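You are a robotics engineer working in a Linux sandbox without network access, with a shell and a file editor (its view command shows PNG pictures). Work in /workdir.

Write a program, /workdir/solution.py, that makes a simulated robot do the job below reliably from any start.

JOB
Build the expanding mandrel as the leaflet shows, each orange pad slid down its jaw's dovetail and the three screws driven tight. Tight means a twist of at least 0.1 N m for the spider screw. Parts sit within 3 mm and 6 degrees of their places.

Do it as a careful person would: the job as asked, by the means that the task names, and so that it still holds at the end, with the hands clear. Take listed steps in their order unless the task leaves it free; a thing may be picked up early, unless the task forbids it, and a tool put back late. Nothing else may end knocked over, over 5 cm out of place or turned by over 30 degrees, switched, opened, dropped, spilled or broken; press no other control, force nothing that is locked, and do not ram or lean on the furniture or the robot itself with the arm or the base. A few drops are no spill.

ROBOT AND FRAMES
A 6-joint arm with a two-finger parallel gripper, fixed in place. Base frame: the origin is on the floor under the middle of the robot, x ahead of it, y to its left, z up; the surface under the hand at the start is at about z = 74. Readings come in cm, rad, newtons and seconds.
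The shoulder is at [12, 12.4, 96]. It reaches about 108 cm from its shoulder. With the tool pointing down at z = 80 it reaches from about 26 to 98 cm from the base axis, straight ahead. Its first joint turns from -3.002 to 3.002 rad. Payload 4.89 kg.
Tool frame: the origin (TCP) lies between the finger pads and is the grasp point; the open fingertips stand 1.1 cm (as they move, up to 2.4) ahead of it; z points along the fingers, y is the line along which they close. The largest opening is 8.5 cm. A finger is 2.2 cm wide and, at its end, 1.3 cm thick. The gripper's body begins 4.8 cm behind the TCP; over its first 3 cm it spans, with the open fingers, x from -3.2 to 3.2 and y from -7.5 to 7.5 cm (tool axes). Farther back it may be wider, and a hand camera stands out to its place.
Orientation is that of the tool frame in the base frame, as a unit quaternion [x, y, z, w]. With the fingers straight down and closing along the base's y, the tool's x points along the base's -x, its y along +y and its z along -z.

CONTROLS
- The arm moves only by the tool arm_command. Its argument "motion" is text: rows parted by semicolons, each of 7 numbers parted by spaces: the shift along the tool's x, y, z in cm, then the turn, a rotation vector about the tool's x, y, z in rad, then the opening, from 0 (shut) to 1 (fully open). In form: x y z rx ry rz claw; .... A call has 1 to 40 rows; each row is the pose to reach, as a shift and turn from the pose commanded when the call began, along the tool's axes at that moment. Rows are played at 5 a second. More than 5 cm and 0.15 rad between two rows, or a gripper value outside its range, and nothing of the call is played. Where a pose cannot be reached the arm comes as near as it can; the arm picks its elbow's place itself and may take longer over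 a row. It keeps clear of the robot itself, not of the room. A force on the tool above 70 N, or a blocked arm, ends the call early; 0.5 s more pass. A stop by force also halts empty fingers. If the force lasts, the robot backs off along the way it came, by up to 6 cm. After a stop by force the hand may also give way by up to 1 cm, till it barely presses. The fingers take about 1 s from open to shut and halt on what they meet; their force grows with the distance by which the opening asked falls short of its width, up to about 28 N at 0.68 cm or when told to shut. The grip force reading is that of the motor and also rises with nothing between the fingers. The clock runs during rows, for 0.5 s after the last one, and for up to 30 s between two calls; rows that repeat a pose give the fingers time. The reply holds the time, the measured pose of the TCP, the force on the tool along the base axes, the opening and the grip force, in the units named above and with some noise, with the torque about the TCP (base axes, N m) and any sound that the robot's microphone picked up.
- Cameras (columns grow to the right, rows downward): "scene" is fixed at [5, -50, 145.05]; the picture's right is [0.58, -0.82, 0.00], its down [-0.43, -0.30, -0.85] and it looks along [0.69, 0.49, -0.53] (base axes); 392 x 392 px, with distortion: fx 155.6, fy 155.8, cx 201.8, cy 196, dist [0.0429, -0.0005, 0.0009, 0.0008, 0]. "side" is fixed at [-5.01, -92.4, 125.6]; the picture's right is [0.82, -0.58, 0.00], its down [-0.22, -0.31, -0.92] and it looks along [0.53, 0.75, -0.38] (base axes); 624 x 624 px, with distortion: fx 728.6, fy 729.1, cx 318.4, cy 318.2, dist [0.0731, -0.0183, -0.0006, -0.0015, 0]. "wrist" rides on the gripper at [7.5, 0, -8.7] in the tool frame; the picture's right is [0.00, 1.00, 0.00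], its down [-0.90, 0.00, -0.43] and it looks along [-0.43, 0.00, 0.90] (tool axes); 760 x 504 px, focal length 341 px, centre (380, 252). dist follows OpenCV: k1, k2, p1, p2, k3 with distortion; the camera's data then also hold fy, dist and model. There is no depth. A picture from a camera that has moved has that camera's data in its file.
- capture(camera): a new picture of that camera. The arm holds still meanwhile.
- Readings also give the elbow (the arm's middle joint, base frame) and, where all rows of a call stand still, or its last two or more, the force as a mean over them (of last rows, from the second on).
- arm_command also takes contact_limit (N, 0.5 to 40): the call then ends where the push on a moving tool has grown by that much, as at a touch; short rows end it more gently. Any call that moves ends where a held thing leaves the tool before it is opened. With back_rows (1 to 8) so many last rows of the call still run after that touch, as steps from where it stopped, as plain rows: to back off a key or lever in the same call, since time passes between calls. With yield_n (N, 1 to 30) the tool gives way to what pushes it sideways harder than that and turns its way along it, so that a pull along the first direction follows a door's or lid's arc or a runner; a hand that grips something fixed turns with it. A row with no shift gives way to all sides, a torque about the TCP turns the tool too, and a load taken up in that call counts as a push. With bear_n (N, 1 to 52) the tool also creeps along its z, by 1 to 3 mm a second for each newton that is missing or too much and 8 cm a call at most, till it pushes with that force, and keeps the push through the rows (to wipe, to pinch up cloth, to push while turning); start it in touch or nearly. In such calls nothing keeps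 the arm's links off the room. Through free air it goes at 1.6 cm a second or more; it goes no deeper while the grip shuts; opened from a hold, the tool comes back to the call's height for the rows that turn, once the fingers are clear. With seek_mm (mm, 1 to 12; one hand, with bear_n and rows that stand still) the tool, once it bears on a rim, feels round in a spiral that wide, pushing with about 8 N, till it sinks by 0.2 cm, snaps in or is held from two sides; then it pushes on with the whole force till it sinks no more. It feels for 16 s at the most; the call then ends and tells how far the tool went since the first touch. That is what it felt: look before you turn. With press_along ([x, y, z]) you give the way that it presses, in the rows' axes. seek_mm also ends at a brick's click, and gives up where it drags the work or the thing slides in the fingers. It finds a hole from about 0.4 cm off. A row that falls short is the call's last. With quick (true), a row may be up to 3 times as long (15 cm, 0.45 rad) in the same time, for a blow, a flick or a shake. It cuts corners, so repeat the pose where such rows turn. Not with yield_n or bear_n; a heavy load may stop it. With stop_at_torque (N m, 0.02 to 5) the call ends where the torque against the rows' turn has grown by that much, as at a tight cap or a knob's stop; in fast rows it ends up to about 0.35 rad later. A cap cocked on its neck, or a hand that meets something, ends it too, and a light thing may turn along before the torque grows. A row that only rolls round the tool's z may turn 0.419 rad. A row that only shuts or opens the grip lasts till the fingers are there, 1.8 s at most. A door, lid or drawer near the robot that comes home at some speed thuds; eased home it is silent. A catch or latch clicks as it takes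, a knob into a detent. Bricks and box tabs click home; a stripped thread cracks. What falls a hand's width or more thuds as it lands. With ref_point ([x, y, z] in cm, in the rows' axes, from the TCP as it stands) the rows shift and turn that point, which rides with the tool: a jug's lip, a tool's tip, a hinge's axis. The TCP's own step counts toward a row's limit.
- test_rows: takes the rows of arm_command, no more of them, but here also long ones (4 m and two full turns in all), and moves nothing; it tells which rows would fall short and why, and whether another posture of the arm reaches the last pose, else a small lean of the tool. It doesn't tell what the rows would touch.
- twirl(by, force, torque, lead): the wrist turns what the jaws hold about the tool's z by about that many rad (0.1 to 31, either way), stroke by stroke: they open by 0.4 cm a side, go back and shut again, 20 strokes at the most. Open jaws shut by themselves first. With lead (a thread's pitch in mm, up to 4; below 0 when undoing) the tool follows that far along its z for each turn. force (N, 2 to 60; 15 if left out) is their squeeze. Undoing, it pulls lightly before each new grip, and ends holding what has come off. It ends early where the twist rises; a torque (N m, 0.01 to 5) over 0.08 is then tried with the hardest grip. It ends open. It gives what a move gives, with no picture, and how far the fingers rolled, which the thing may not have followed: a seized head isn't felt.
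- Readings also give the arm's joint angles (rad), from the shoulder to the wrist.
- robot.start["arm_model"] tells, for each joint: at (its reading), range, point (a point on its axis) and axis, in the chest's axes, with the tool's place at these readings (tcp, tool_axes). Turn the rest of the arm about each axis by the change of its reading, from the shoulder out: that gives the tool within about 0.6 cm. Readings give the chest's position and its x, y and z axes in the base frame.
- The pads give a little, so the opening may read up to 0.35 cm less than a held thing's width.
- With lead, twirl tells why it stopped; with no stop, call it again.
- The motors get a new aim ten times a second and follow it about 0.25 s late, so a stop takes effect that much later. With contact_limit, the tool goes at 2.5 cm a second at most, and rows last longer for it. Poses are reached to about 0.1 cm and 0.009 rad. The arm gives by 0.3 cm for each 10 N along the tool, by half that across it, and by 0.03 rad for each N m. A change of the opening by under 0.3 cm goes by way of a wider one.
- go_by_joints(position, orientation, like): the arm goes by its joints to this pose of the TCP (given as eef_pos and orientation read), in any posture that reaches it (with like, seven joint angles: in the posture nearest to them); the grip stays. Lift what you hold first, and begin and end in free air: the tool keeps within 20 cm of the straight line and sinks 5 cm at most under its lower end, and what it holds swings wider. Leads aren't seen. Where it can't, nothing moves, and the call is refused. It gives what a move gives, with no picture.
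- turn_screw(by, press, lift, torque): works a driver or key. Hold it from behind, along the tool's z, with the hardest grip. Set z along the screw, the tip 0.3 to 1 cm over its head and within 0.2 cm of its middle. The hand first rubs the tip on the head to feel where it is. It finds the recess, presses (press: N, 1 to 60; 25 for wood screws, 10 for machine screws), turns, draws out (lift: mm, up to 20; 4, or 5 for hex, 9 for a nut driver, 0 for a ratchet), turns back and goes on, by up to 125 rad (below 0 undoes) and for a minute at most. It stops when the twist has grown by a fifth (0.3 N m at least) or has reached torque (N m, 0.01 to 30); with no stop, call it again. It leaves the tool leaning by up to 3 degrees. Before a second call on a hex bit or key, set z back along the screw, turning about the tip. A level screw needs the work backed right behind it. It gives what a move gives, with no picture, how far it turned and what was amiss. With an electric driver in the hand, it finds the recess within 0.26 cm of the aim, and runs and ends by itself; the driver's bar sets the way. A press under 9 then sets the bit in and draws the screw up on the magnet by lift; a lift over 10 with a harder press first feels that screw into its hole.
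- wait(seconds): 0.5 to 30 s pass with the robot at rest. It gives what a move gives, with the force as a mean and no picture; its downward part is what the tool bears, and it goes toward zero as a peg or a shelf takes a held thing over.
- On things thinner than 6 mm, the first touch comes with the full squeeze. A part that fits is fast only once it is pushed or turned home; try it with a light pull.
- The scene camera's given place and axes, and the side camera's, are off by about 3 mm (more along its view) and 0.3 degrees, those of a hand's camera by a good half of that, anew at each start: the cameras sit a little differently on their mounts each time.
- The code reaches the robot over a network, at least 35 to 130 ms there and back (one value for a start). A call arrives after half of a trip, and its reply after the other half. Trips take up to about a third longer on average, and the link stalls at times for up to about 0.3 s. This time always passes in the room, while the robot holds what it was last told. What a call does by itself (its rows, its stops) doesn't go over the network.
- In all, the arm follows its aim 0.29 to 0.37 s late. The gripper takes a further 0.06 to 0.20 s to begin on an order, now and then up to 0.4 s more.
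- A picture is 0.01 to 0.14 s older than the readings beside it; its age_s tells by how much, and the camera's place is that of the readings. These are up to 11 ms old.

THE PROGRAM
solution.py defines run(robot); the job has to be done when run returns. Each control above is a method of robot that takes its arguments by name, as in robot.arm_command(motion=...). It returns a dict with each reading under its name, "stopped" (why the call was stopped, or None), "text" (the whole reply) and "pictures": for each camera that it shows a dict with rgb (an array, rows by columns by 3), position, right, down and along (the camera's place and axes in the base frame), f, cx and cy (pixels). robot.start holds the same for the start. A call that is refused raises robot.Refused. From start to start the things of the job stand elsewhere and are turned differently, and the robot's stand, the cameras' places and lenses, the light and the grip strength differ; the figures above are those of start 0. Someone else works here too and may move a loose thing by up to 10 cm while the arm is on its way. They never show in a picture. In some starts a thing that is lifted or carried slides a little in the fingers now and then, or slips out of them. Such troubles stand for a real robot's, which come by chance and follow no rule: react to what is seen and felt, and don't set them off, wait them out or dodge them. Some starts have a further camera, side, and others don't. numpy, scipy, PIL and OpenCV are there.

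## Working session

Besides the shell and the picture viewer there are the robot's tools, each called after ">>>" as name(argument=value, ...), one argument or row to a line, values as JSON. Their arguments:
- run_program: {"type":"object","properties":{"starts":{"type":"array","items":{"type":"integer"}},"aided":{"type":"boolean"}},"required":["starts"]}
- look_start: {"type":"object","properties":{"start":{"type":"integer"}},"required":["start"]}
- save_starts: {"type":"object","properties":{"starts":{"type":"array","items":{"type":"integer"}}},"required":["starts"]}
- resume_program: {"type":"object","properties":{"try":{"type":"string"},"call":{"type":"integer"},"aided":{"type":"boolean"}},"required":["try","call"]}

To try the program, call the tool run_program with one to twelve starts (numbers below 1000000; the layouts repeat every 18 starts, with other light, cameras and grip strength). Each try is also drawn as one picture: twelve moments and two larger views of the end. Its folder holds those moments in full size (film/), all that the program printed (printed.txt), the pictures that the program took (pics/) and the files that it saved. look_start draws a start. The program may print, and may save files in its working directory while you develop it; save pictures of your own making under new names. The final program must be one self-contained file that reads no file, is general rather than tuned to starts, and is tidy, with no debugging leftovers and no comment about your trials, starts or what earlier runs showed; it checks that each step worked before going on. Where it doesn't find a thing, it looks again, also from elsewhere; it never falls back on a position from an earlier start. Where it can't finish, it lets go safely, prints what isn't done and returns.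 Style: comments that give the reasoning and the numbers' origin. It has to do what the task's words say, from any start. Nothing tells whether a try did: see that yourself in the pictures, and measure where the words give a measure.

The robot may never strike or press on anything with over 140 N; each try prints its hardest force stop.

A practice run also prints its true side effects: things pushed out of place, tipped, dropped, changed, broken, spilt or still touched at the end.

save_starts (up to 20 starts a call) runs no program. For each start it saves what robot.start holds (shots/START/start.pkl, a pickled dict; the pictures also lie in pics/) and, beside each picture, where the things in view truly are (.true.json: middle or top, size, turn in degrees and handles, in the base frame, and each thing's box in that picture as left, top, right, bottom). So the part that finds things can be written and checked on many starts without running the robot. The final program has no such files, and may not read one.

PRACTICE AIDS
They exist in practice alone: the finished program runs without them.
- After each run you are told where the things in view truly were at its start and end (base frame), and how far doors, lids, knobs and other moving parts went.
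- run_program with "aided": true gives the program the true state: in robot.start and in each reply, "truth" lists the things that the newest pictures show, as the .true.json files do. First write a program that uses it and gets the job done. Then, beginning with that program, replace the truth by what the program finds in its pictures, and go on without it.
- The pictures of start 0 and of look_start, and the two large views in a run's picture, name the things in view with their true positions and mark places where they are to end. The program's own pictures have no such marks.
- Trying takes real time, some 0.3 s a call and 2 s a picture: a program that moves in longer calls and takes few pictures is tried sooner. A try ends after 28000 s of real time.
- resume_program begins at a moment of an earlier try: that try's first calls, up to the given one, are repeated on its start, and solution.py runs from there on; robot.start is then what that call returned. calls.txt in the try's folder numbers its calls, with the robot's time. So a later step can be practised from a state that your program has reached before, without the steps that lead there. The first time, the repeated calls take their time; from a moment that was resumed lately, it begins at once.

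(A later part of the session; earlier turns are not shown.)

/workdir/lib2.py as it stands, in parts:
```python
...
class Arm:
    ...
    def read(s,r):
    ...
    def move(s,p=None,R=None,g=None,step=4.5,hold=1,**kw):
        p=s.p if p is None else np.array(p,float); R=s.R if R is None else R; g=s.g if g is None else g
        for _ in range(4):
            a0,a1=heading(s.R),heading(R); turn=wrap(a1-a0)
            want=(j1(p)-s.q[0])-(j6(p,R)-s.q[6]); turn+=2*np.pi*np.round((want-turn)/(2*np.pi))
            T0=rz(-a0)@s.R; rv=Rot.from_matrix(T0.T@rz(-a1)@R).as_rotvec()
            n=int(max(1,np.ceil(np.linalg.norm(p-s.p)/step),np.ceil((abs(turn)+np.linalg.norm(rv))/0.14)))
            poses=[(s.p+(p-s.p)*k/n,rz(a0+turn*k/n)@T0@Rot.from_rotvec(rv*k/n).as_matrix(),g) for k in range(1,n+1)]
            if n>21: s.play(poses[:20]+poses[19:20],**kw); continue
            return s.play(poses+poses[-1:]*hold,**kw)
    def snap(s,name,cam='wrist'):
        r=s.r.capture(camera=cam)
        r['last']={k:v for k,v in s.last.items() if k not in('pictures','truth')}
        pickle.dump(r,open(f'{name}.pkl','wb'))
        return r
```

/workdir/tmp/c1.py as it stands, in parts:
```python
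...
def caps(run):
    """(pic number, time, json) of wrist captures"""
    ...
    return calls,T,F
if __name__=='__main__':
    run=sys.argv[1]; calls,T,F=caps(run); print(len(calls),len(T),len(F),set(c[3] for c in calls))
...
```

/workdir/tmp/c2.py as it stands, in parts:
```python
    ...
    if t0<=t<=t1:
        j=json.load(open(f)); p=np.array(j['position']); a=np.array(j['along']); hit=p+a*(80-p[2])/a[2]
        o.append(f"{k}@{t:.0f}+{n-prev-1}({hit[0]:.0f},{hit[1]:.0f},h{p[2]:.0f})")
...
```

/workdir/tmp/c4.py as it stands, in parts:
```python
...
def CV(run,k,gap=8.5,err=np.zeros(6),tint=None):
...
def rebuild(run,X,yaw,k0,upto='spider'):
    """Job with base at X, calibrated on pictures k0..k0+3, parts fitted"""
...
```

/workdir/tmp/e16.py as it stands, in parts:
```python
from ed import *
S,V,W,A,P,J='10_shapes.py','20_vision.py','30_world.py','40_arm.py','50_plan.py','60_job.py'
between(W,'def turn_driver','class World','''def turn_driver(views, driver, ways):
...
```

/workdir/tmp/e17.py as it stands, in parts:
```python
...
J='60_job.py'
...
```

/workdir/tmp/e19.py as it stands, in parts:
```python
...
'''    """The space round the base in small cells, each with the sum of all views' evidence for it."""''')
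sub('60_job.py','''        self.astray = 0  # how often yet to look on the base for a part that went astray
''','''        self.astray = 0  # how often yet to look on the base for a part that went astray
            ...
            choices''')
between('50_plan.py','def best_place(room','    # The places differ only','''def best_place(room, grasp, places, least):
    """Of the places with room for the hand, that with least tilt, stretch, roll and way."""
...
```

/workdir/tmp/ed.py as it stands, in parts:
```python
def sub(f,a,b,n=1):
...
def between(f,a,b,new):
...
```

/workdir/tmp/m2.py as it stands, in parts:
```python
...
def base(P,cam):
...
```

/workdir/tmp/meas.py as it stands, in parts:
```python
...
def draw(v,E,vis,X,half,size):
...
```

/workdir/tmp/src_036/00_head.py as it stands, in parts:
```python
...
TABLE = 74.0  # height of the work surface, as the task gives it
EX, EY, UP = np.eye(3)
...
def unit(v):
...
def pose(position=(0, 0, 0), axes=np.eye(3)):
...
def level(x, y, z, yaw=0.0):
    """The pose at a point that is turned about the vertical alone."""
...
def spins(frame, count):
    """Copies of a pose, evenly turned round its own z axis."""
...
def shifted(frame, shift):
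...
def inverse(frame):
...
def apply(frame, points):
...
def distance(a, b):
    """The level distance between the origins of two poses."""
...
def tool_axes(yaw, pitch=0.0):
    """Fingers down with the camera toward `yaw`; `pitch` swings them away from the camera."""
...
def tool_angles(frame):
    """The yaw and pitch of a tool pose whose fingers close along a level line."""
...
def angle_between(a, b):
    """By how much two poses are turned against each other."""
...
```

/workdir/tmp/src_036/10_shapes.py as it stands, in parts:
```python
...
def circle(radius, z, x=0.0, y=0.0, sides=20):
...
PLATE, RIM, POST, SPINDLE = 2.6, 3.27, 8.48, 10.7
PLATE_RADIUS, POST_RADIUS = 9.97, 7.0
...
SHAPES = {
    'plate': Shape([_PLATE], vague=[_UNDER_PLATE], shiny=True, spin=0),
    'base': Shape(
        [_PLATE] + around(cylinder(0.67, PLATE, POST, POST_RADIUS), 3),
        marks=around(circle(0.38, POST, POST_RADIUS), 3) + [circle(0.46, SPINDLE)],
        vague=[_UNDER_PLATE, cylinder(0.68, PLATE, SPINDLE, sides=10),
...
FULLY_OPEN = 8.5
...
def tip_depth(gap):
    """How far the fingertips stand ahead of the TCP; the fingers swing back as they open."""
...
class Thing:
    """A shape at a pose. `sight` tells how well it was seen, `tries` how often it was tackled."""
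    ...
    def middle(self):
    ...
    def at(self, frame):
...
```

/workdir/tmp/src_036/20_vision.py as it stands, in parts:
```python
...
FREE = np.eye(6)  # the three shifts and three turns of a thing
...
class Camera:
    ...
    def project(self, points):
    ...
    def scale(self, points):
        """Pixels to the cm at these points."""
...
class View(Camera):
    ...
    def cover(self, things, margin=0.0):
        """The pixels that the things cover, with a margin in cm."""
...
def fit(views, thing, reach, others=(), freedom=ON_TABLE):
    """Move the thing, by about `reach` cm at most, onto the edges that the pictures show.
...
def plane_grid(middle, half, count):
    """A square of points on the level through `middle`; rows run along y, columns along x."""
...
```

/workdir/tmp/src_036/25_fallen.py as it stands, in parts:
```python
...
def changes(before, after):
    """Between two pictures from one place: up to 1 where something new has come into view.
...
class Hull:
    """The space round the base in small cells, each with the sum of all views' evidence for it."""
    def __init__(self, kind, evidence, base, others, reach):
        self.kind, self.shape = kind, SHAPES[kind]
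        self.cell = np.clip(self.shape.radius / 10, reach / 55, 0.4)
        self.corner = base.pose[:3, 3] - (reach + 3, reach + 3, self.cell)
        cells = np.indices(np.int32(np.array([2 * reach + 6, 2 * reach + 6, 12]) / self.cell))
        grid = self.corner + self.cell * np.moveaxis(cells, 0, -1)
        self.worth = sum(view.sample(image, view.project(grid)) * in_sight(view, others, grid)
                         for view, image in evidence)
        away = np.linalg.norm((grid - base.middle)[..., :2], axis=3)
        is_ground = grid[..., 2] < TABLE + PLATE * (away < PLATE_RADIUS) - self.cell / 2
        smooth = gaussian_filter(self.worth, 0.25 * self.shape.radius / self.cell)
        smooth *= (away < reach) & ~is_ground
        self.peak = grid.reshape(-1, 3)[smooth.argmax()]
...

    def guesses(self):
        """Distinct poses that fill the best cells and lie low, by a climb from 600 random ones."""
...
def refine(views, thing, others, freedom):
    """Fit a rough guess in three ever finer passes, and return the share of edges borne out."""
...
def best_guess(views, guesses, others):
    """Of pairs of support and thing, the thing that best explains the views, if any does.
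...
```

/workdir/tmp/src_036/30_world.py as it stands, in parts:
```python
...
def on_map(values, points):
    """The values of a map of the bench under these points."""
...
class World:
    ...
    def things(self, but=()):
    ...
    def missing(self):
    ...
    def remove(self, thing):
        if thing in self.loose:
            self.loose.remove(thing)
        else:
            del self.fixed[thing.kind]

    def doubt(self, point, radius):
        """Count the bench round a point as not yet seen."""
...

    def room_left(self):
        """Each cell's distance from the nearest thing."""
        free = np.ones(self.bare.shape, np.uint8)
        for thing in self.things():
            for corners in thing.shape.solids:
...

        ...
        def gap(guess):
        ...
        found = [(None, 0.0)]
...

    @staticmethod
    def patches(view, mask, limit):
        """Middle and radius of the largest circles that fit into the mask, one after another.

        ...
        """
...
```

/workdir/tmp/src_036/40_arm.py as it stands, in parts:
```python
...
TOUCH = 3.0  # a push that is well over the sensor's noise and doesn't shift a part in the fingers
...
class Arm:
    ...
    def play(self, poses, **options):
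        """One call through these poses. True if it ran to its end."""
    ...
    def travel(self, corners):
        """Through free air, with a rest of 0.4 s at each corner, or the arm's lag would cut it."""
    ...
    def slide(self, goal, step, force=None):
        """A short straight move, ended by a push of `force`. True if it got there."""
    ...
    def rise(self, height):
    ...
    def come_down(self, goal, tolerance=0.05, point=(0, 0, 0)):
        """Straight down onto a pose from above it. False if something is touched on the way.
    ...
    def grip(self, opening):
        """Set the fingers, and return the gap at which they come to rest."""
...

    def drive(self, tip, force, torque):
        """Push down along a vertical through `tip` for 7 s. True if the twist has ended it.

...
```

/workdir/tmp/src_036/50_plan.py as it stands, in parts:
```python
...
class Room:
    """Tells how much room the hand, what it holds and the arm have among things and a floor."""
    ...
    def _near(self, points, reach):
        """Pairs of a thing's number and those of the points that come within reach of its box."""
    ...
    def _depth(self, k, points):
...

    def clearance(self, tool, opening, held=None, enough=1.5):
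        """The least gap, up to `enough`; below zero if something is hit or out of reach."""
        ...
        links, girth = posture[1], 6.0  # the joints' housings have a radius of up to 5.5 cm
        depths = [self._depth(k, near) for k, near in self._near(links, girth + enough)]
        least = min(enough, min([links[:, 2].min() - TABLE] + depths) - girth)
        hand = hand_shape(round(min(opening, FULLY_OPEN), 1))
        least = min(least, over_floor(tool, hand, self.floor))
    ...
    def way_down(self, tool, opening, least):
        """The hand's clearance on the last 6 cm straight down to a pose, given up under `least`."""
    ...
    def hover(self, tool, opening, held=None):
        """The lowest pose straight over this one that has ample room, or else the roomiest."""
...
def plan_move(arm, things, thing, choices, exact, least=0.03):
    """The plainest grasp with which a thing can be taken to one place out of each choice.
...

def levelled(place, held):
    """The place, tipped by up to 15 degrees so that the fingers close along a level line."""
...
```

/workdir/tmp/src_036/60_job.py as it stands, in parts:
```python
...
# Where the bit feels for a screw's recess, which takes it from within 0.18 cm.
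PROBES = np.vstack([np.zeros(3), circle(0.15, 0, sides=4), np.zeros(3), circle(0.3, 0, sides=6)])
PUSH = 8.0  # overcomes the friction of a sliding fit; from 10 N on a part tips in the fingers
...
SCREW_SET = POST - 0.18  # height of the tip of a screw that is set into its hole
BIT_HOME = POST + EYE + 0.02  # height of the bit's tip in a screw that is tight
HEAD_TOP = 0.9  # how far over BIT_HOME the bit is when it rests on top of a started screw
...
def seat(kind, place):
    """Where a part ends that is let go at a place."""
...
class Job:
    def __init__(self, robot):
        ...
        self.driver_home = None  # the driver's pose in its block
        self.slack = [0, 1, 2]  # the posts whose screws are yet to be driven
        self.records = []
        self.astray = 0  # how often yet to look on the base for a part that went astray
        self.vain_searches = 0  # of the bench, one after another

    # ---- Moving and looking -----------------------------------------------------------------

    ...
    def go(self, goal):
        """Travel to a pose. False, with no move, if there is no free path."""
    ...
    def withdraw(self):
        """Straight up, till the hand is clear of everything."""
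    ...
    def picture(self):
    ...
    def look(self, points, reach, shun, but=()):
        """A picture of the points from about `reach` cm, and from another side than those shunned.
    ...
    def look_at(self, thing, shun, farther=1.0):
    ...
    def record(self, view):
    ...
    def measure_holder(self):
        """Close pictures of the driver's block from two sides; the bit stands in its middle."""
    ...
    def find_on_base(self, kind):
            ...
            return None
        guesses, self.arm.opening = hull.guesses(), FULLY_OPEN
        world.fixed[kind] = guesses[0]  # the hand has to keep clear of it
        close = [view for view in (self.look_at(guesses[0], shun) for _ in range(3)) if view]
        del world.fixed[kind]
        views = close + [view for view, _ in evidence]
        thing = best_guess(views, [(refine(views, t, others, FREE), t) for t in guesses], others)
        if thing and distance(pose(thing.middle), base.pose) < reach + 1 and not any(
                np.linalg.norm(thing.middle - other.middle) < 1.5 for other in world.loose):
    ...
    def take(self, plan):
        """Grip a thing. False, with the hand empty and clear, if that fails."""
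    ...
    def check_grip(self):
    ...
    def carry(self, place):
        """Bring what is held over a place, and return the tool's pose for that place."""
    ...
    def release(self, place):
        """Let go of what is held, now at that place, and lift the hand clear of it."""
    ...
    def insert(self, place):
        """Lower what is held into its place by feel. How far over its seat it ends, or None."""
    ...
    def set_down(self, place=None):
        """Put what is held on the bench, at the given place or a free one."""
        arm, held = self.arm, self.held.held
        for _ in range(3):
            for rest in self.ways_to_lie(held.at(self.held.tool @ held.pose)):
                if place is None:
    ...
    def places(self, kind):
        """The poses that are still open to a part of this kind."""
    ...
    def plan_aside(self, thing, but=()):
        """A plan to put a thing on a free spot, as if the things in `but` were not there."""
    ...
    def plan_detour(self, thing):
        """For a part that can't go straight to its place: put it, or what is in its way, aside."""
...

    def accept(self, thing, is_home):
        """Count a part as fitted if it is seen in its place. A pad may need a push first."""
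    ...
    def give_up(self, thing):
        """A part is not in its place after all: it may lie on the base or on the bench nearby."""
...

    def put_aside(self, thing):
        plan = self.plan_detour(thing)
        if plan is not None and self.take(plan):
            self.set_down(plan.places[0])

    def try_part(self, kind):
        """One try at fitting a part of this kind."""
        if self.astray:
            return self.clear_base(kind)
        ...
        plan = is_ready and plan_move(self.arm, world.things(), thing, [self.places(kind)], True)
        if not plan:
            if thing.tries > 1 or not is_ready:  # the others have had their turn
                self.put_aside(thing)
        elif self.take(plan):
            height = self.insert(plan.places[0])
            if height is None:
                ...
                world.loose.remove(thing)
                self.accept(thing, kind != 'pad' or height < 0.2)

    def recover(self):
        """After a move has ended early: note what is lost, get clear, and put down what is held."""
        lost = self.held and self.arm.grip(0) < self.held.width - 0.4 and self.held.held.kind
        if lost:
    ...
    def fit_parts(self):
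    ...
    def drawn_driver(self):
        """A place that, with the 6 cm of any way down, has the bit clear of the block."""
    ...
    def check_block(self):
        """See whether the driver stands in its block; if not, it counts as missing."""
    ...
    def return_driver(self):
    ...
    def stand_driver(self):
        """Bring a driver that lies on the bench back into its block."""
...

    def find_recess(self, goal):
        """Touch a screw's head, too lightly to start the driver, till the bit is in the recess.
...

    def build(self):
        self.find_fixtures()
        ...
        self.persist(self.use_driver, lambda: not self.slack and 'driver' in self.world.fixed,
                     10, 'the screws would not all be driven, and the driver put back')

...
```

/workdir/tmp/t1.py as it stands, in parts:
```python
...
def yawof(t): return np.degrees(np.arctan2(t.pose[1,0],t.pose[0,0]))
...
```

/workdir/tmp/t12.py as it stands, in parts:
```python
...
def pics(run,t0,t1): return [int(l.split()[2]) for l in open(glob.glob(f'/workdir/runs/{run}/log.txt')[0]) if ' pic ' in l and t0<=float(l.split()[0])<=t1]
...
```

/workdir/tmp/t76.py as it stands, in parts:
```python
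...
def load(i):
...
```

View /workdir/tmp/a.png

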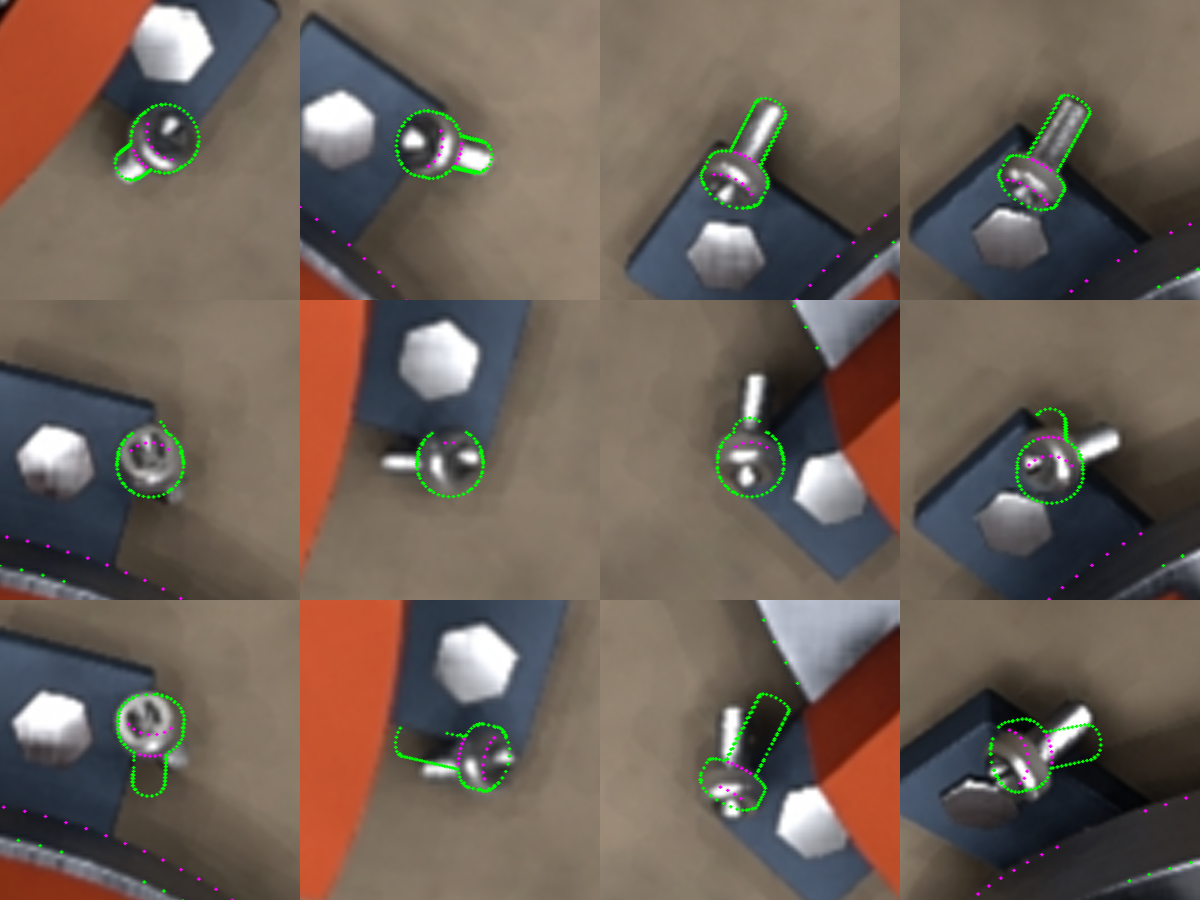

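```bash
cd /workdir/runs; grep -h "fit confirm <spider" 0[23]*/log.txt | sed -E 's/.* ([0-9.]+)deg sup ([0-9.]+)/\1/' | sort -n | tr '\n' ' '; echo; python3 - <<'EOF'
import glob,re
for f in sorted(glob.glob('/workdir/runs/03[2-5]*/log.txt')):
    L=open(f).read().split('\n'); o=[]; cur=None
    for l in L:
        if '> drive' in l: cur=[]; g=None
        elif cur is not None and ' stop ' in l:
            m=re.findall(r'\[([^\]]*)\]',l)
            try: cur.append(float(m[0].split()[2])-float(m[1].split()[2])-0.4)
            except: pass
        elif cur is not None and '< find_recess' in l: o.append(','.join('%.2f'%h for h in cur)+('' if 'True' in l else ' F')); cur=[]
        elif '< drive' in l: cur=None
    if any(',' in x or 'F' in x for x in o) or len(o)>3: print(f.split('/')[-2],' | '.join(o)[:420])
    elif o: print(f.split('/')[-2][9:],'ok',*o,end='; ')
EOF
```

```text
0.0 0.0 0.0 0.0 0.0 0.0 0.1 0.1 0.1 0.1 0.1 0.1 0.1 0.1 0.1 0.1 0.1 0.2 0.2 0.2 0.2 0.2 0.2 0.2 0.2 0.2 0.2 0.2 0.2 0.2 0.2 0.2 0.2 0.2 0.2 0.2 0.3 0.3 0.3 0.3 0.3 0.3 0.4 0.4 0.4 0.4 0.4 0.5 0.5 0.5 0.5 0.5 0.5 0.5 0.6 0.6 0.6 0.7 0.7 0.7 0.8 0.8 0.9 1.2 1.2 1.2 2.0 3.2 
032_start108 0.87,0.90,0.91,0.76 | 0.84,0.86,0.85,0.84,0.63 | 0.82,0.64
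109 ok 0.68 0.65 0.61; 032_start110 0.72 | 0.69 | 0.88,0.68
032_start111 0.64 | 0.69 | 0.89,0.87,0.67
112 ok 0.69 0.57 0.73; 113 ok 0.70 0.69 0.75; 115 ok 0.73 0.69 0.68; 032_start116 0.92,0.70 | 0.88,0.66 | 0.80,0.74,0.79,0.79,0.82,0.79,0.80,0.79,0.77,0.19,0.19,0.81,0.79,0.80,0.80,0.80,0.78,0.81,0.80,0.79,0.36,0.20,0.19,0.79 F | 0.67
118 ok 0.69 0.68 0.55; 122 ok 0.72 0.60 0.59; 033_start138 0.90,0.79,0.78 | 0.75 | 0.78 | 0.75 | 0.77 | 0.75 | 0.72 | 0.75 | 0.74 | 0.93,0.69 | 0.80,0.81,0.80,0.79,0.79,0.81,0.79,0.60 | 0.81,0.82,0.74,0.82,0.81,0.82,0.81,0.62 | 0.80,0.81,0.80,0.22,0.23,0.81,0.80,0.83,0.70
033_start140 0.79 | 0.82,0.64 | 0.82,0.82,0.66
142 ok 0.62 0.69 0.74; 143 ok 0.71 0.77 0.72; 033_start145 0.73 | 0.68 | 1.06,1.06,1.05,1.05,1.26,1.06
033_start158 0.70 | 0.68 | 0.21,0.20,0.09 | 0.82,0.86,0.83,0.32,0.76,0.85,0.85,0.82,0.83,0.25,-0.14,-0.40,-0.09,-0.05,-0.06,-0.07,0.28,0.88,0.29,-0.19,-0.05,-0.05,0.88,0.87,0.03 F | 0.64
033_start176 0.77 | 0.81,0.72,0.90,0.89,0.91,0.78 | 0.69
034_start202 0.79,0.88,0.58 | 0.68 | 0.78
204 ok 0.74 0.60 0.73; 034_start205 1.30,1.40,1.40,1.20 | 1.08,1.31,1.37,1.24 | 1.18,1.39,1.23
034_start213 0.57 | 1.27,1.27,1.27,1.12 | 1.01,1.06,1.10,1.04,1.07,1.08,1.21,1.25,1.19,1.23,1.24,1.25,1.01
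034_start217 0.70 | 0.66 | 0.88,0.65
221 ok 0.73 0.69 0.59; 223 ok 0.71 0.69 0.68; 035_start225 1.00,1.18,1.06 | 1.06,0.91 | 1.10,1.10,1.09,1.11,1.10,1.11,0.91
230 ok 0.64 0.69 0.69; 234 ok 0.75 0.66 0.67; 
```

```bash
cd /workdir/tmp; sed -i 's/smooth = gaussian_filter(self.worth, 0.25 \* self.shape.radius \/ self.cell)/smooth = gaussian_filter(self.worth, min(0.25 * self.shape.radius, 0.9) \/ self.cell)/' ../src/25_fallen.py; cat > c6.py <<'EOF'
exec(open('c4.py').read())
from multiprocessing import Pool
def case(a):
    run,X,yaw,k0,upto,kind,ks,close,truth,nfit=a; t0=time.time()
    j,err,tint=rebuild(run,X,yaw,k0,upto); w=j.world; base=w.fixed['base']; j.driver_home=w.fixed['driver'].pose
    calls,T,F=caps(run); pos=np.array([json.load(open(f))['position'] for f in F[:ks[0]]]); E=[]
    if kind=='screw':
        for p in spins(base.pose,3):
            s=Thing('screw',p@level(POST_RADIUS,0,SCREW_SET-.6))
            if np.linalg.norm((s.middle-truth)[:2])>4: w.fitted.append(s)
    others=[base]+w.fitted
    for k,nf in zip(ks,nfit):
        b=CV(run,k,4.0,err,tint); m=np.linalg.norm(pos-b.picture['position'],axis=1).argmin(); a_=CV(run,m,4.0,err,tint)
        newer=[t for t in w.fitted if t.kind in nf]
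        E.append((b,changes(a_,b)*~b.cover(newer,.3)))
    h=Hull(kind,E,base,others,11); o=f'{run} peak {h.peak} empty {h.is_empty} max {h.worth.max():.1f} true {truth}'
    G=h.guesses(); V=[CV(run,k,8.5,err,tint) for k in close]+[v for v,_ in E]; o+=f' g0 {G[0].middle} {G[0].pose[:3,2]}'
    g0=G[0].at(G[0].pose)
    R=[(refine(V,g,others,FREE),g) for g in G]; t=best_guess(V,R,others); R.sort(key=lambda r:-r[0])
    o+=f'\n  {[(round(float(s),2),g.middle.round(1),round(yawof(g))) for s,g in R[:3]]} -> {t and t.middle} {time.time()-t0:.0f}s'
    t=t or R[0][1]; half=max(3,1.3*t.shape.radius)
    im=np.hstack([draw(v,[t],h.peak,half,170,others) for v in V]+[np.zeros((170,170,3),'u1')]*(9-len(V)))
    pickle.dump((err,tint,base.pose,t.pose),open(f's{run[-4:]}.pkl','wb'))
    return o,im
P3=('pad','cone','spider','screw')
A=[('036_start1009',(60.4,18.7),-15,6,'spider','screw',range(94,100),(100,101,102),np.array([68.6,14.9,77.0]),[P3[1:]]*3+[P3[2:],P3[3:],P3[3:]]),
   ('036_start1015',(70.4,18.7),-15,6,'cone','spider',range(74,80),(71,72,73),np.array([70.4,18.7,83.4]),[P3[1:]]*5+[()]),
   ('036_start1018',(41.8,-29.5),0,6,'cone','spider',range(65,71),(71,72,73),np.array([41.8,-29.5,83.4]),[P3[1:]]*5+[()])]
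if __name__=='__main__':
    with Pool(2) as p: R=p.map(case,[A[int(i)] for i in sys.argv[1:]],1)
    print(*[r[0] for r in R],sep='\n'); cv2.imwrite('a.png',np.vstack([r[1] for r in R])[...,::-1])
EOF
python3 c2.py 036_start1015 0 70; python3 c2.py 036_start1018 0 70
```

```text
0@9+2(54,49,h128) 1@12+1(29,66,h127) 2@18+2(49,61,h128) 3@21+1(72,36,h128) 4@27+2(68,54,h127) 5@30+1(38,75,h128) 6@33+1(49,69,h128) 7@36+1(76,44,h127) 8@39+1(88,10,h127) 9@43+1(76,17,h118) 10@47+1(68,15,h109) 11@56+2(65,22,h118) 12@60+1(73,23,h109)
0@8+2(72,-16,h127) 1@11+1(67,14,h128) 2@13+1(48,35,h127) 3@20+2(58,17,h127) 4@22+1(70,-7,h128) 5@25+1(63,-35,h128) 6@28+1(41,-54,h127) 7@32+1(38,-34,h118) 8@36+1(39,-27,h109) 9@45+2(46,-25,h118) 10@49+1(46,-33,h109) 11@60+1(62,-52,h103) 12@67+1(52,-53,h103)
```

```bash
cd /workdir/tmp; sed -i "s/(70.4,18.7),-15,6/(70.4,18.7),-15,9/; s/(41.8,-29.5),0,6/(41.8,-29.5),0,7/" c6.py; time OMP_NUM_THREADS=1 timeout 500 python3 c6.py 0 1 2
```

```text
036_start1009 peak [68.528 22.152 81.4  ] empty False max 2.1 true [68.6 14.9 77. ] g0 [68.401 21.88  80.771] [0.021 0.334 0.942]
  [(0.45, array([68.1, 22. , 80.6]), -17), (0.44, array([69.3, 22.3, 80.7]), -139), (0.41, array([68.6, 22.3, 80.8]), 143)] -> [68.091 21.961 80.58 ] 60s
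036_start1015 peak [75.513 17.165 82.8  ] empty False max 6.0 true [70.4 18.7 83.4] g0 [75.999 15.602 80.693] [0.289 0.022 0.957]
  [(0.84, array([71.9, 18.3, 83.5]), -17), (0.84, array([69.9, 20.5, 83.5]), 103), (0.84, array([69. , 17.6, 83.5]), -137)] -> [71.912 18.253 83.504] 73s
036_start1018 peak [ 44.988 -34.217  81.6  ] empty False max 6.0 true [ 41.8 -29.5  83.4] g0 [ 46.448 -35.045  80.325] [ 0.344 -0.198  0.918]
  [(0.27, array([ 46. , -30.4,  78.6]), 71), (0.25, array([ 44.8, -34.3,  77.2]), -136), (0.24, array([ 47.8, -34.5,  80.4]), 10)] -> None 46s
real	1m47.867s
user	2m36.505s
sys	0m17.814s
```

```bash
cd /workdir/tmp; cat > c7.py <<'EOF'
exec(open('c6.py').read().replace("__name__=='__main__'","False"))
run,X,yaw,k0,upto,kind,ks,close,truth,nfit=A[0]; err,tint,bp,_=pickle.load(open('s1009.pkl','rb'))
calls,T,F=caps(run); pos=np.array([json.load(open(f))['position'] for f in F[:ks[0]]]); ims=[]
for k in ks:
    b=CV(run,k,4.0,err,tint); m=np.linalg.norm(pos-b.picture['position'],axis=1).argmin(); a=CV(run,m,4.0,err,tint); e=changes(a,b); print(k,m)
    px=b.project(np.array([64,18,79.])); r=10*b.scale(np.array([64,18,79.])); M=np.float32([[120/r,0,120-px[0]*120/r],[0,120/r,120-px[1]*120/r]])
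    im=np.uint8(np.dstack([e*160+90]*3)); cv2.circle(im,tuple(np.int32(b.project(np.array([68.5,22.15,81.4])))),10,(255,0,0),1); cv2.circle(im,tuple(np.int32(b.project(truth))),10,(0,255,0),1)
    ims.append(np.vstack([cv2.warpAffine(i,M,(240,240)) for i in (a.picture['rgb'],b.picture['rgb'],im)]))
cv2.imwrite('a.png',np.hstack(ims)[...,::-1])
EOF
OMP_NUM_THREADS=1 python3 c7.py
```

```text
94 70
95 73
96 76
97 79
98 82
99 85
```

View /workdir/tmp/a.png

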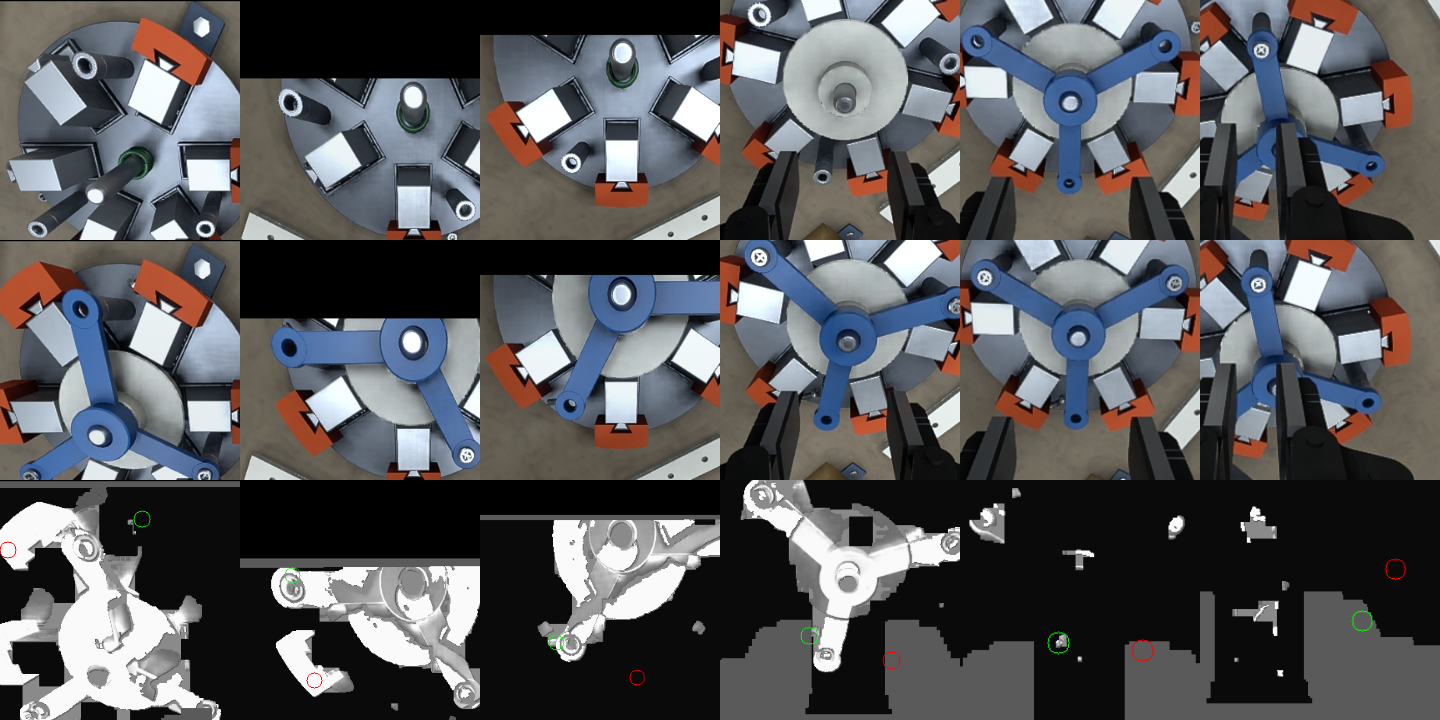

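```bash
cd /workdir/tmp; python3 - <<'EOF'
s=open('c6.py').read()
s=s.replace("newer=[t for t in w.fitted if t.kind in nf]","newer=[t for t in w.fitted if t.kind in nf or t.kind=='pad' and any(np.linalg.norm(t.middle[:2]-x)<2 for x in nf if not isinstance(x,str))]")
s=s.replace("[P3[1:]]*3+[P3[2:],P3[3:],P3[3:]]","[P3[1:]+((62.7,27.4),(69.1,21)),P3[1:]+((69.1,21),),P3[1:],P3[2:],P3[3:],P3[3:]]")
s=s.replace("G=h.guesses();","G=h.guesses()+[Thing(kind,p) for p in j.places(kind)[:1] if kind=='spider'];")
open('c6.py','w').write(s)
EOF
time OMP_NUM_THREADS=1 timeout 500 python3 c6.py 0 2
```

```text
036_start1009 peak [65.128 17.752 77.2  ] empty False max 2.1 true [68.6 14.9 77. ] g0 [65.499 17.414 76.971] [-0.664  0.696  0.273]
  [(0.33, array([65.6, 18.2, 76.8]), 6), (0.32, array([65.7, 18.2, 76.8]), -156), (0.28, array([65. , 17.3, 77.7]), -170)] -> None 39s
036_start1018 peak [ 44.988 -34.217  81.6  ] empty False max 6.0 true [ 41.8 -29.5  83.4] g0 [ 46.448 -35.045  80.325] [ 0.344 -0.198  0.918]
  [(0.86, array([ 40.1, -29.5,  83.5]), -176), (0.27, array([ 46. , -30.4,  78.6]), 71), (0.25, array([ 44.8, -34.3,  77.2]), -136)] -> [ 40.061 -29.526  83.531] 56s
real	0m57.795s
user	1m25.207s
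sys	0m8.909s
```

```bash
cd /workdir/tmp; cat > e20.py <<'EOF'
from ed import *
# --- arm
sub('40_arm.py','''    def drive(self, tip, force, torque):''','''    def wipe(self, shift, force):
        """A short level move while pushing down."""
        poses = [shifted(self.aim, shift * k / 6) for k in (0, 0, *range(7), 6)]
        self.play(poses, bear_n=force, press_along=(-self.aim[2, :3]).tolist())
        self.aim = self.tool

    def drive(self, tip, force, torque):''')
# --- plan
sub('50_plan.py','''    def clearance(self, tool, opening, held=None, enough=1.5):''','''    def gap(self, points, enough=1.5):
        """How near the points come to any of the things, up to `enough`."""
        return min([enough] + [self._depth(k, near) for k, near in self._near(points, enough)])

    def clearance(self, tool, opening, held=None, enough=1.5):''')
sub('50_plan.py','''        depths = [self._depth(k, near) for k, near in self._near(links, girth + enough)]
        least = min(enough, min([links[:, 2].min() - TABLE] + depths) - girth)
''','''        least = min(links[:, 2].min() - TABLE, self.gap(links, girth + enough)) - girth
''')
sub('50_plan.py','''def levelled(place, held):''','''def plan_drag(arm, things, thing, ways):
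    """A pose in which the shut fingertips rest on a thing, and the first of the ways along which
    both can go 3 cm from there. None if there is no such pair."""
    others = Room(arm, [other for other in things if other is not thing])
    points = apply(thing.pose, thing.shape.skeleton)
    top, steps = points[points[:, 2] > points[:, 2].max() - 0.1].mean(0), (0.5, 1, 2, 3)
    least = min(others.gap(points), 0) - 0.25  # it may rub along a thing and be turned aside
    ways = [way for way in ways if all(others.gap(points + step * way) > least for step in steps)]
    # The more upright the fingers, the longer a thing that rolls stays under their ends.
    for pitch, yaw in product(sorted(np.arange(-6, 7) / 5, key=abs), np.arange(24) * np.pi / 12):
        frame = tool_axes(yaw, pitch)
        for aside in [-0.8 * np.sign(frame[2, 0])] if pitch else [0, -0.7, 0.7]:
            tool = pose(top - frame @ (aside, 0, tip_depth(0)), frame)
            for way in ways if ways and others.way_down(tool, 0, 0.2) >= 0.2 else ():
                if all(others.clearance(shifted(tool, step * way), 0, None, 0.2) >= 0.2
                       for step in steps):
                    return tool, way
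    return None


def levelled(place, held):''')
# --- world
sub('30_world.py','''    def room_left(self):
        """Each cell's distance from the nearest thing."""
        free = np.ones(self.bare.shape, np.uint8)
        for thing in self.things():''','''    def room_left(self, but=()):
        """Each cell's distance from the nearest thing."""
        free = np.ones(self.bare.shape, np.uint8)
        for thing in self.things(but):''')
# --- job
sub('60_job.py','''PROBES = np.vstack([np.zeros(3), circle(0.15, 0, sides=4), np.zeros(3), circle(0.3, 0, sides=6)])''',
'''PROBES = np.vstack([0 * UP, circle(0.15, 0, sides=4), 0 * UP, circle(0.3, 0, sides=6), 0 * UP])''')
sub('60_job.py','''        self.slack = [0, 1, 2]  # the posts whose screws are yet to be driven
''','''        self.slack = dict.fromkeys(range(3), HEAD_TOP)  # by post: the heads that are not yet down
''')
between('60_job.py','    def find_recess(self, goal):','    def build(self):','''    def find_recess(self, goal, top):
        """Touch a screw's head, too lightly to start the driver, till the bit is in the recess.

        The recess is 0.15 to 0.3 cm deep. If the first touch isn't at the height that is due,
        the highest one stands for the head's top: the driver may have slid in the grip.
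        """
        arm, tip, heights = self.arm, self.held.held.pose[:3, 3], []
        for probe in PROBES:
            aim = shifted(goal, probe)
            arm.come_down(shifted(aim, 1.8 * UP), point=tip)
            is_empty = arm.slide(shifted(aim, -0.4 * UP), 0.08, 2.0)
            self.check_grip()
            height = (apply(arm.tool, tip) - apply(goal, tip))[2]
            depth = max(heights, default=top) - height
            if not is_empty and 0.11 < depth < 0.36:
                return True
            heights.append(height)
            arm.rise(goal[2, 3] + 2.4 - arm.aim[2, 3])
            if is_empty:
                self.give_up(min((thing for thing in self.world.fitted if thing.kind == 'screw'),
                                 key=lambda screw: distance(screw.pose, goal @ pose(tip))))
            if is_empty or depth > 0.45:  # beside the head, the bit might lever the screw out
                break
        return False

    def drive(self, post, place):
        """Run one screw home. The driver starts when it is pushed on with more than 6 N."""
        arm, goal = self.arm, self.carry(place)
        for _ in range(2):
            if goal is None or not self.find_recess(goal, self.slack[post]):
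                break
            # A screw runs 0.6 cm to its seat; a twist that comes sooner would be a jam.
            start = arm.tool[2, 3]
            home = max(goal[2, 3] + 0.3, start - 0.45)
            for _ in range(2):
                # The stop is set at twice the 0.1 N m that the task asks for.
                twisted = arm.drive(apply(arm.tool @ self.held.held.pose, np.zeros(3)), 14, 0.2)
                if twisted and goal[2, 3] - 0.4 < arm.tool[2, 3] < home:
                    return True
            self.slack[post] = np.clip(self.slack[post] + arm.tool[2, 3] - start, 0.3, HEAD_TOP)
            arm.rise(goal[2, 3] + 3 - arm.aim[2, 3])
        return False

    def use_driver(self):
        """One try at driving the slack screws, from the block and back: it centres the bit."""
        world, posts = self.world, list(self.slack)
        self.fit_parts()  # the bit may have found a screw missing
        if 'driver' not in world.fixed:
            return self.stand_driver()
        frames = spins(world.fixed['base'].pose, 3)
        choices = [spins(frames[k] @ level(POST_RADIUS, 0, BIT_HOME), 12) for k in posts]
        plan = plan_move(self.arm, world.things(), world.fixed['driver'],
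                         choices + [[self.drawn_driver()]], True)
        if plan is None or not self.take(plan):
            self.measure_holder()
            self.check_block()
            return
        for post, place in zip(posts, plan.places):
            is_tight, top = self.drive(post, place), self.slack.pop(post)
            if not is_tight:
                self.slack[post] = top  # next time, with a new grip, it comes last
                break
        self.return_driver()

''')
sub('60_job.py',"10, 'the screws would not all","15, 'the screws would not all")
between('60_job.py','        for _ in range(3):\n            view, seen = self.look_at(thing, shun)','    def accept(','''        for _ in range(4):
            view, seen = self.look_at(thing, shun), thing.at(thing.pose)
            if view is None or fit([view], seen, 0.5, others) < least or (
                    distance(seen.pose, thing.pose) > 0.3):
                continue
            if angle_between(seen.pose, thing.pose) < angle:
                thing.pose = seen.pose
                self.record_fit(thing, view)
                return True
            if thing.kind == 'spider':
                self.align_spider(seen, pose(seen.pose[:3, 3], thing.pose[:3, :3]), others)
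        return False

    def align_spider(self, spider, place, others):
        """Turn the spider on the spindle, by its hub, till its eyes are over the posts."""
        plan = plan_move(self.arm, others, spider, [[place]], True)
        if plan is not None and self.take(plan):
            self.arm.travel([place @ inverse(self.held.held.pose)])
            self.world.remove(self.release(place))

    def record_fit(self, thing, view):
        """Keep pictures against which the next parts would show, should they fall on the base."""
        if thing.kind == 'spider':
            # A screw would be lost from view between the jaws, so each gap gets a picture.
            floor = plane_grid(np.array([7.5, 0, PLATE + 0.5]), 2, 7).reshape(-1, 3)
            for frame in spins(self.world.fixed['base'].pose, 6):
                view = self.look(apply(frame, floor[abs(floor[:, 1]) > 0.8]), 21, [])
                if view is not None:
                    self.record(view)
        elif thing.kind not in ('screw', *self.world.missing()):  # no stray may be in the picture
            self.record(view)

''')
sub('30_world.py','''        if thing in self.loose:
            self.loose.remove(thing)
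        else:
            del self.fixed[thing.kind]
''','''        self.loose = [other for other in self.loose if other is not thing]
        self.fixed = {name: other for name, other in self.fixed.items() if other is not thing}
''')
sub('60_job.py','''    @staticmethod
    def ways_to_lie(thing):''','''    def drag(self, thing):
        """For a thing that can't be pinched where it is: press on it and draw it into the open.

        False if the fingers can't get at it, or feel nothing there.
        """
        arm, world, ways = self.arm, self.world, circle(1, 0, sides=24)
        room = np.minimum(world.room_left([thing]), world.inset)
        ways = ways[np.argsort(-sum(on_map(room, thing.middle + far * ways) for far in (3, 6)))]
        tool, way = plan_drag(arm, world.things(), thing, ways[:8]) or (None, None)
        arm.opening = 0.0
        if tool is None or not self.go(self.hover(shifted(tool, 1.5 * UP))):
            return False
        arm.grip(0)
        arm.come_down(shifted(tool, 0.6 * UP), 0.1)
        is_there = not arm.slide(shifted(tool, -0.6 * UP), 0.1, TOUCH)
        for _ in range(4 * is_there):
            arm.wipe(0.75 * way, 5)
            if arm.tool[2, 3] < tool[2, 3] - 0.7:  # it has rolled out from under the fingers
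                break
        self.withdraw()
        world.remove(thing)
        world.doubt(thing.middle, 15)
        return is_there

    @staticmethod
    def ways_to_lie(thing):''')
sub('60_job.py','''        guesses, self.arm.opening = hull.guesses(), FULLY_OPEN
''','''        guesses, self.arm.opening = hull.guesses(), FULLY_OPEN
        rough = guesses[0].at(guesses[0].pose)
        seated = (Thing(kind, seat(kind, place)) for place in self.places(kind))
        guesses.append(min(seated, key=lambda thing: np.linalg.norm(thing.middle - hull.peak)))
''')
sub('60_job.py','''        if thing and distance(pose(thing.middle), base.pose) < reach + 1''','''        thing = thing or kind == 'screw' and rough  # its edges may not show against the plate
        if thing and distance(pose(thing.middle), base.pose) < reach + 1''')
sub('60_job.py','''                    self.astray = 0
            finally:''','''                    self.astray = 0
                elif thing.bottom < TABLE + RIM + 0.3:  # higher up it would drag a jaw over
                    self.drag(thing)
            finally:''')
between('60_job.py','    def put_aside(self, thing):','    def try_part','''    def put_aside(self, thing):
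        plan = self.plan_detour(thing)
        if plan is None or not self.take(plan):
            return False
        self.set_down(plan.places[0])
        return True

''')
between('60_job.py','        if not plan:\n            if thing.tries > 1','            height = self.insert(','''        if plan and self.take(plan):
''')
sub('60_job.py','''                self.accept(thing, kind != 'pad' or height < 0.2)
''','''                self.accept(thing, kind != 'pad' or height < 0.2)
        elif thing.tries > 1 or not is_ready:  # the others have had their turn
            if (plan or not self.put_aside(thing)) and thing.tries > 2:
                self.drag(thing)
''')
EOF
python3 e20.py; cd ..; ./build.sh dev; cd tmp; cat > t79.py <<'EOF'
exec(open('c4.py').read())
from multiprocessing import Pool
v=P('035_start234',pics('035_start234',0,9999)[-2]); 
def one(i):
    j=J(v); w=j.world; base=w.fixed['base']; rng=np.random.default_rng(i); room=Room(j.arm,w.things())
    while True:
        r,a=rng.uniform(*R),rng.uniform(0,6.3); z=PLATE*(r<9.8)
        s=Thing('screw',base.pose@level(r*np.cos(a),r*np.sin(a),z,rng.uniform(0,6.3))@SHAPES['screw'].rests[1])
        if room.gap(apply(s.pose,s.shape.skeleton)+.05*UP)>0: break
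    w.fixed['screw']=s; t0=time.time(); ways=circle(1,0,sides=24); rm=np.minimum(w.room_left([s]),w.inset)
    ways=ways[np.argsort(-sum(on_map(rm,s.middle+f*ways) for f in (3,6)))]
    d=plan_drag(j.arm,w.things(),s,ways[:8]); t1=time.time(); p=j.plan_aside(s) if G else None
    a=np.degrees(a)%120; a=a-120*(a>60)
    return f"r{r:.1f} a{a:.0f} "+('D%.1f/%.0f'%(tool_angles(d[0])[1],np.degrees(np.arccos(d[1]@unit((s.middle-base.middle)*(1,1,0))))) if d else '--')+(' G' if p else '')+f' {t1-t0:.0f}s'
R=(float(sys.argv[1]),float(sys.argv[2])); G=int(sys.argv[4])
with Pool(2) as p: print(*sorted(p.map(one,range(int(sys.argv[3])))),sep='; ')
EOF
time OMP_NUM_THREADS=1 timeout 500 python3 t79.py 5 11.5 30 1
```

```text
2425 solution.py
r10.1 a-46 -- 2s; r10.2 a52 -- 2s; r10.4 a10 -- 1s; r10.5 a-41 -- 2s; r10.5 a-58 D0.0/nan 0s; r10.5 a58 -- 2s; r10.6 a-51 D0.0/23 G 0s; r10.6 a1 -- 2s; r10.7 a-16 -- 2s; r10.7 a-52 D-1.2/22 2s; r10.7 a31 -- 1s; r11.1 a-55 -- G 1s; r11.1 a54 D0.0/nan G 0s; r11.2 a-45 -- 2s; r11.2 a-7 D0.0/4 G 0s; r11.4 a44 D-1.0/30 1s; r5.0 a56 -- 2s; r5.3 a-57 -- 2s; r5.8 a-60 -- 2s; r5.8 a-7 -- 2s; r6.2 a-50 -- 2s; r7.9 a-9 -- 2s; r8.1 a58 -- 2s; r9.1 a-11 -- 2s; r9.4 a-1 -- 2s; r9.4 a-49 -- 2s; r9.5 a-7 -- 1s; r9.5 a-8 -- 2s; r9.5 a54 D0.0/nan 0s; r9.6 a54 D0.0/2 0s
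/workdir/tmp/t79.py:14: RuntimeWarning: invalid value encountered in arccos
  return f"r{r:.1f} a{a:.0f} "+('D%.1f/%.0f'%(tool_angles(d[0])[1],np.degrees(np.arccos(d[1]@unit((s.middle-base.middle)*(1,1,0))))) if d else '--')+(' G' if p else '')+f' {t1-t0:.0f}s'
/workdir/tmp/t79.py:14: RuntimeWarning: invalid value encountered in arccos
  return f"r{r:.1f} a{a:.0f} "+('D%.1f/%.0f'%(tool_angles(d[0])[1],np.degrees(np.arccos(d[1]@unit((s.middle-base.middle)*(1,1,0))))) if d else '--')+(' G' if p else '')+f' {t1-t0:.0f}s'

real	4m24.305s
user	8m15.008s
sys	0m0.354s
```

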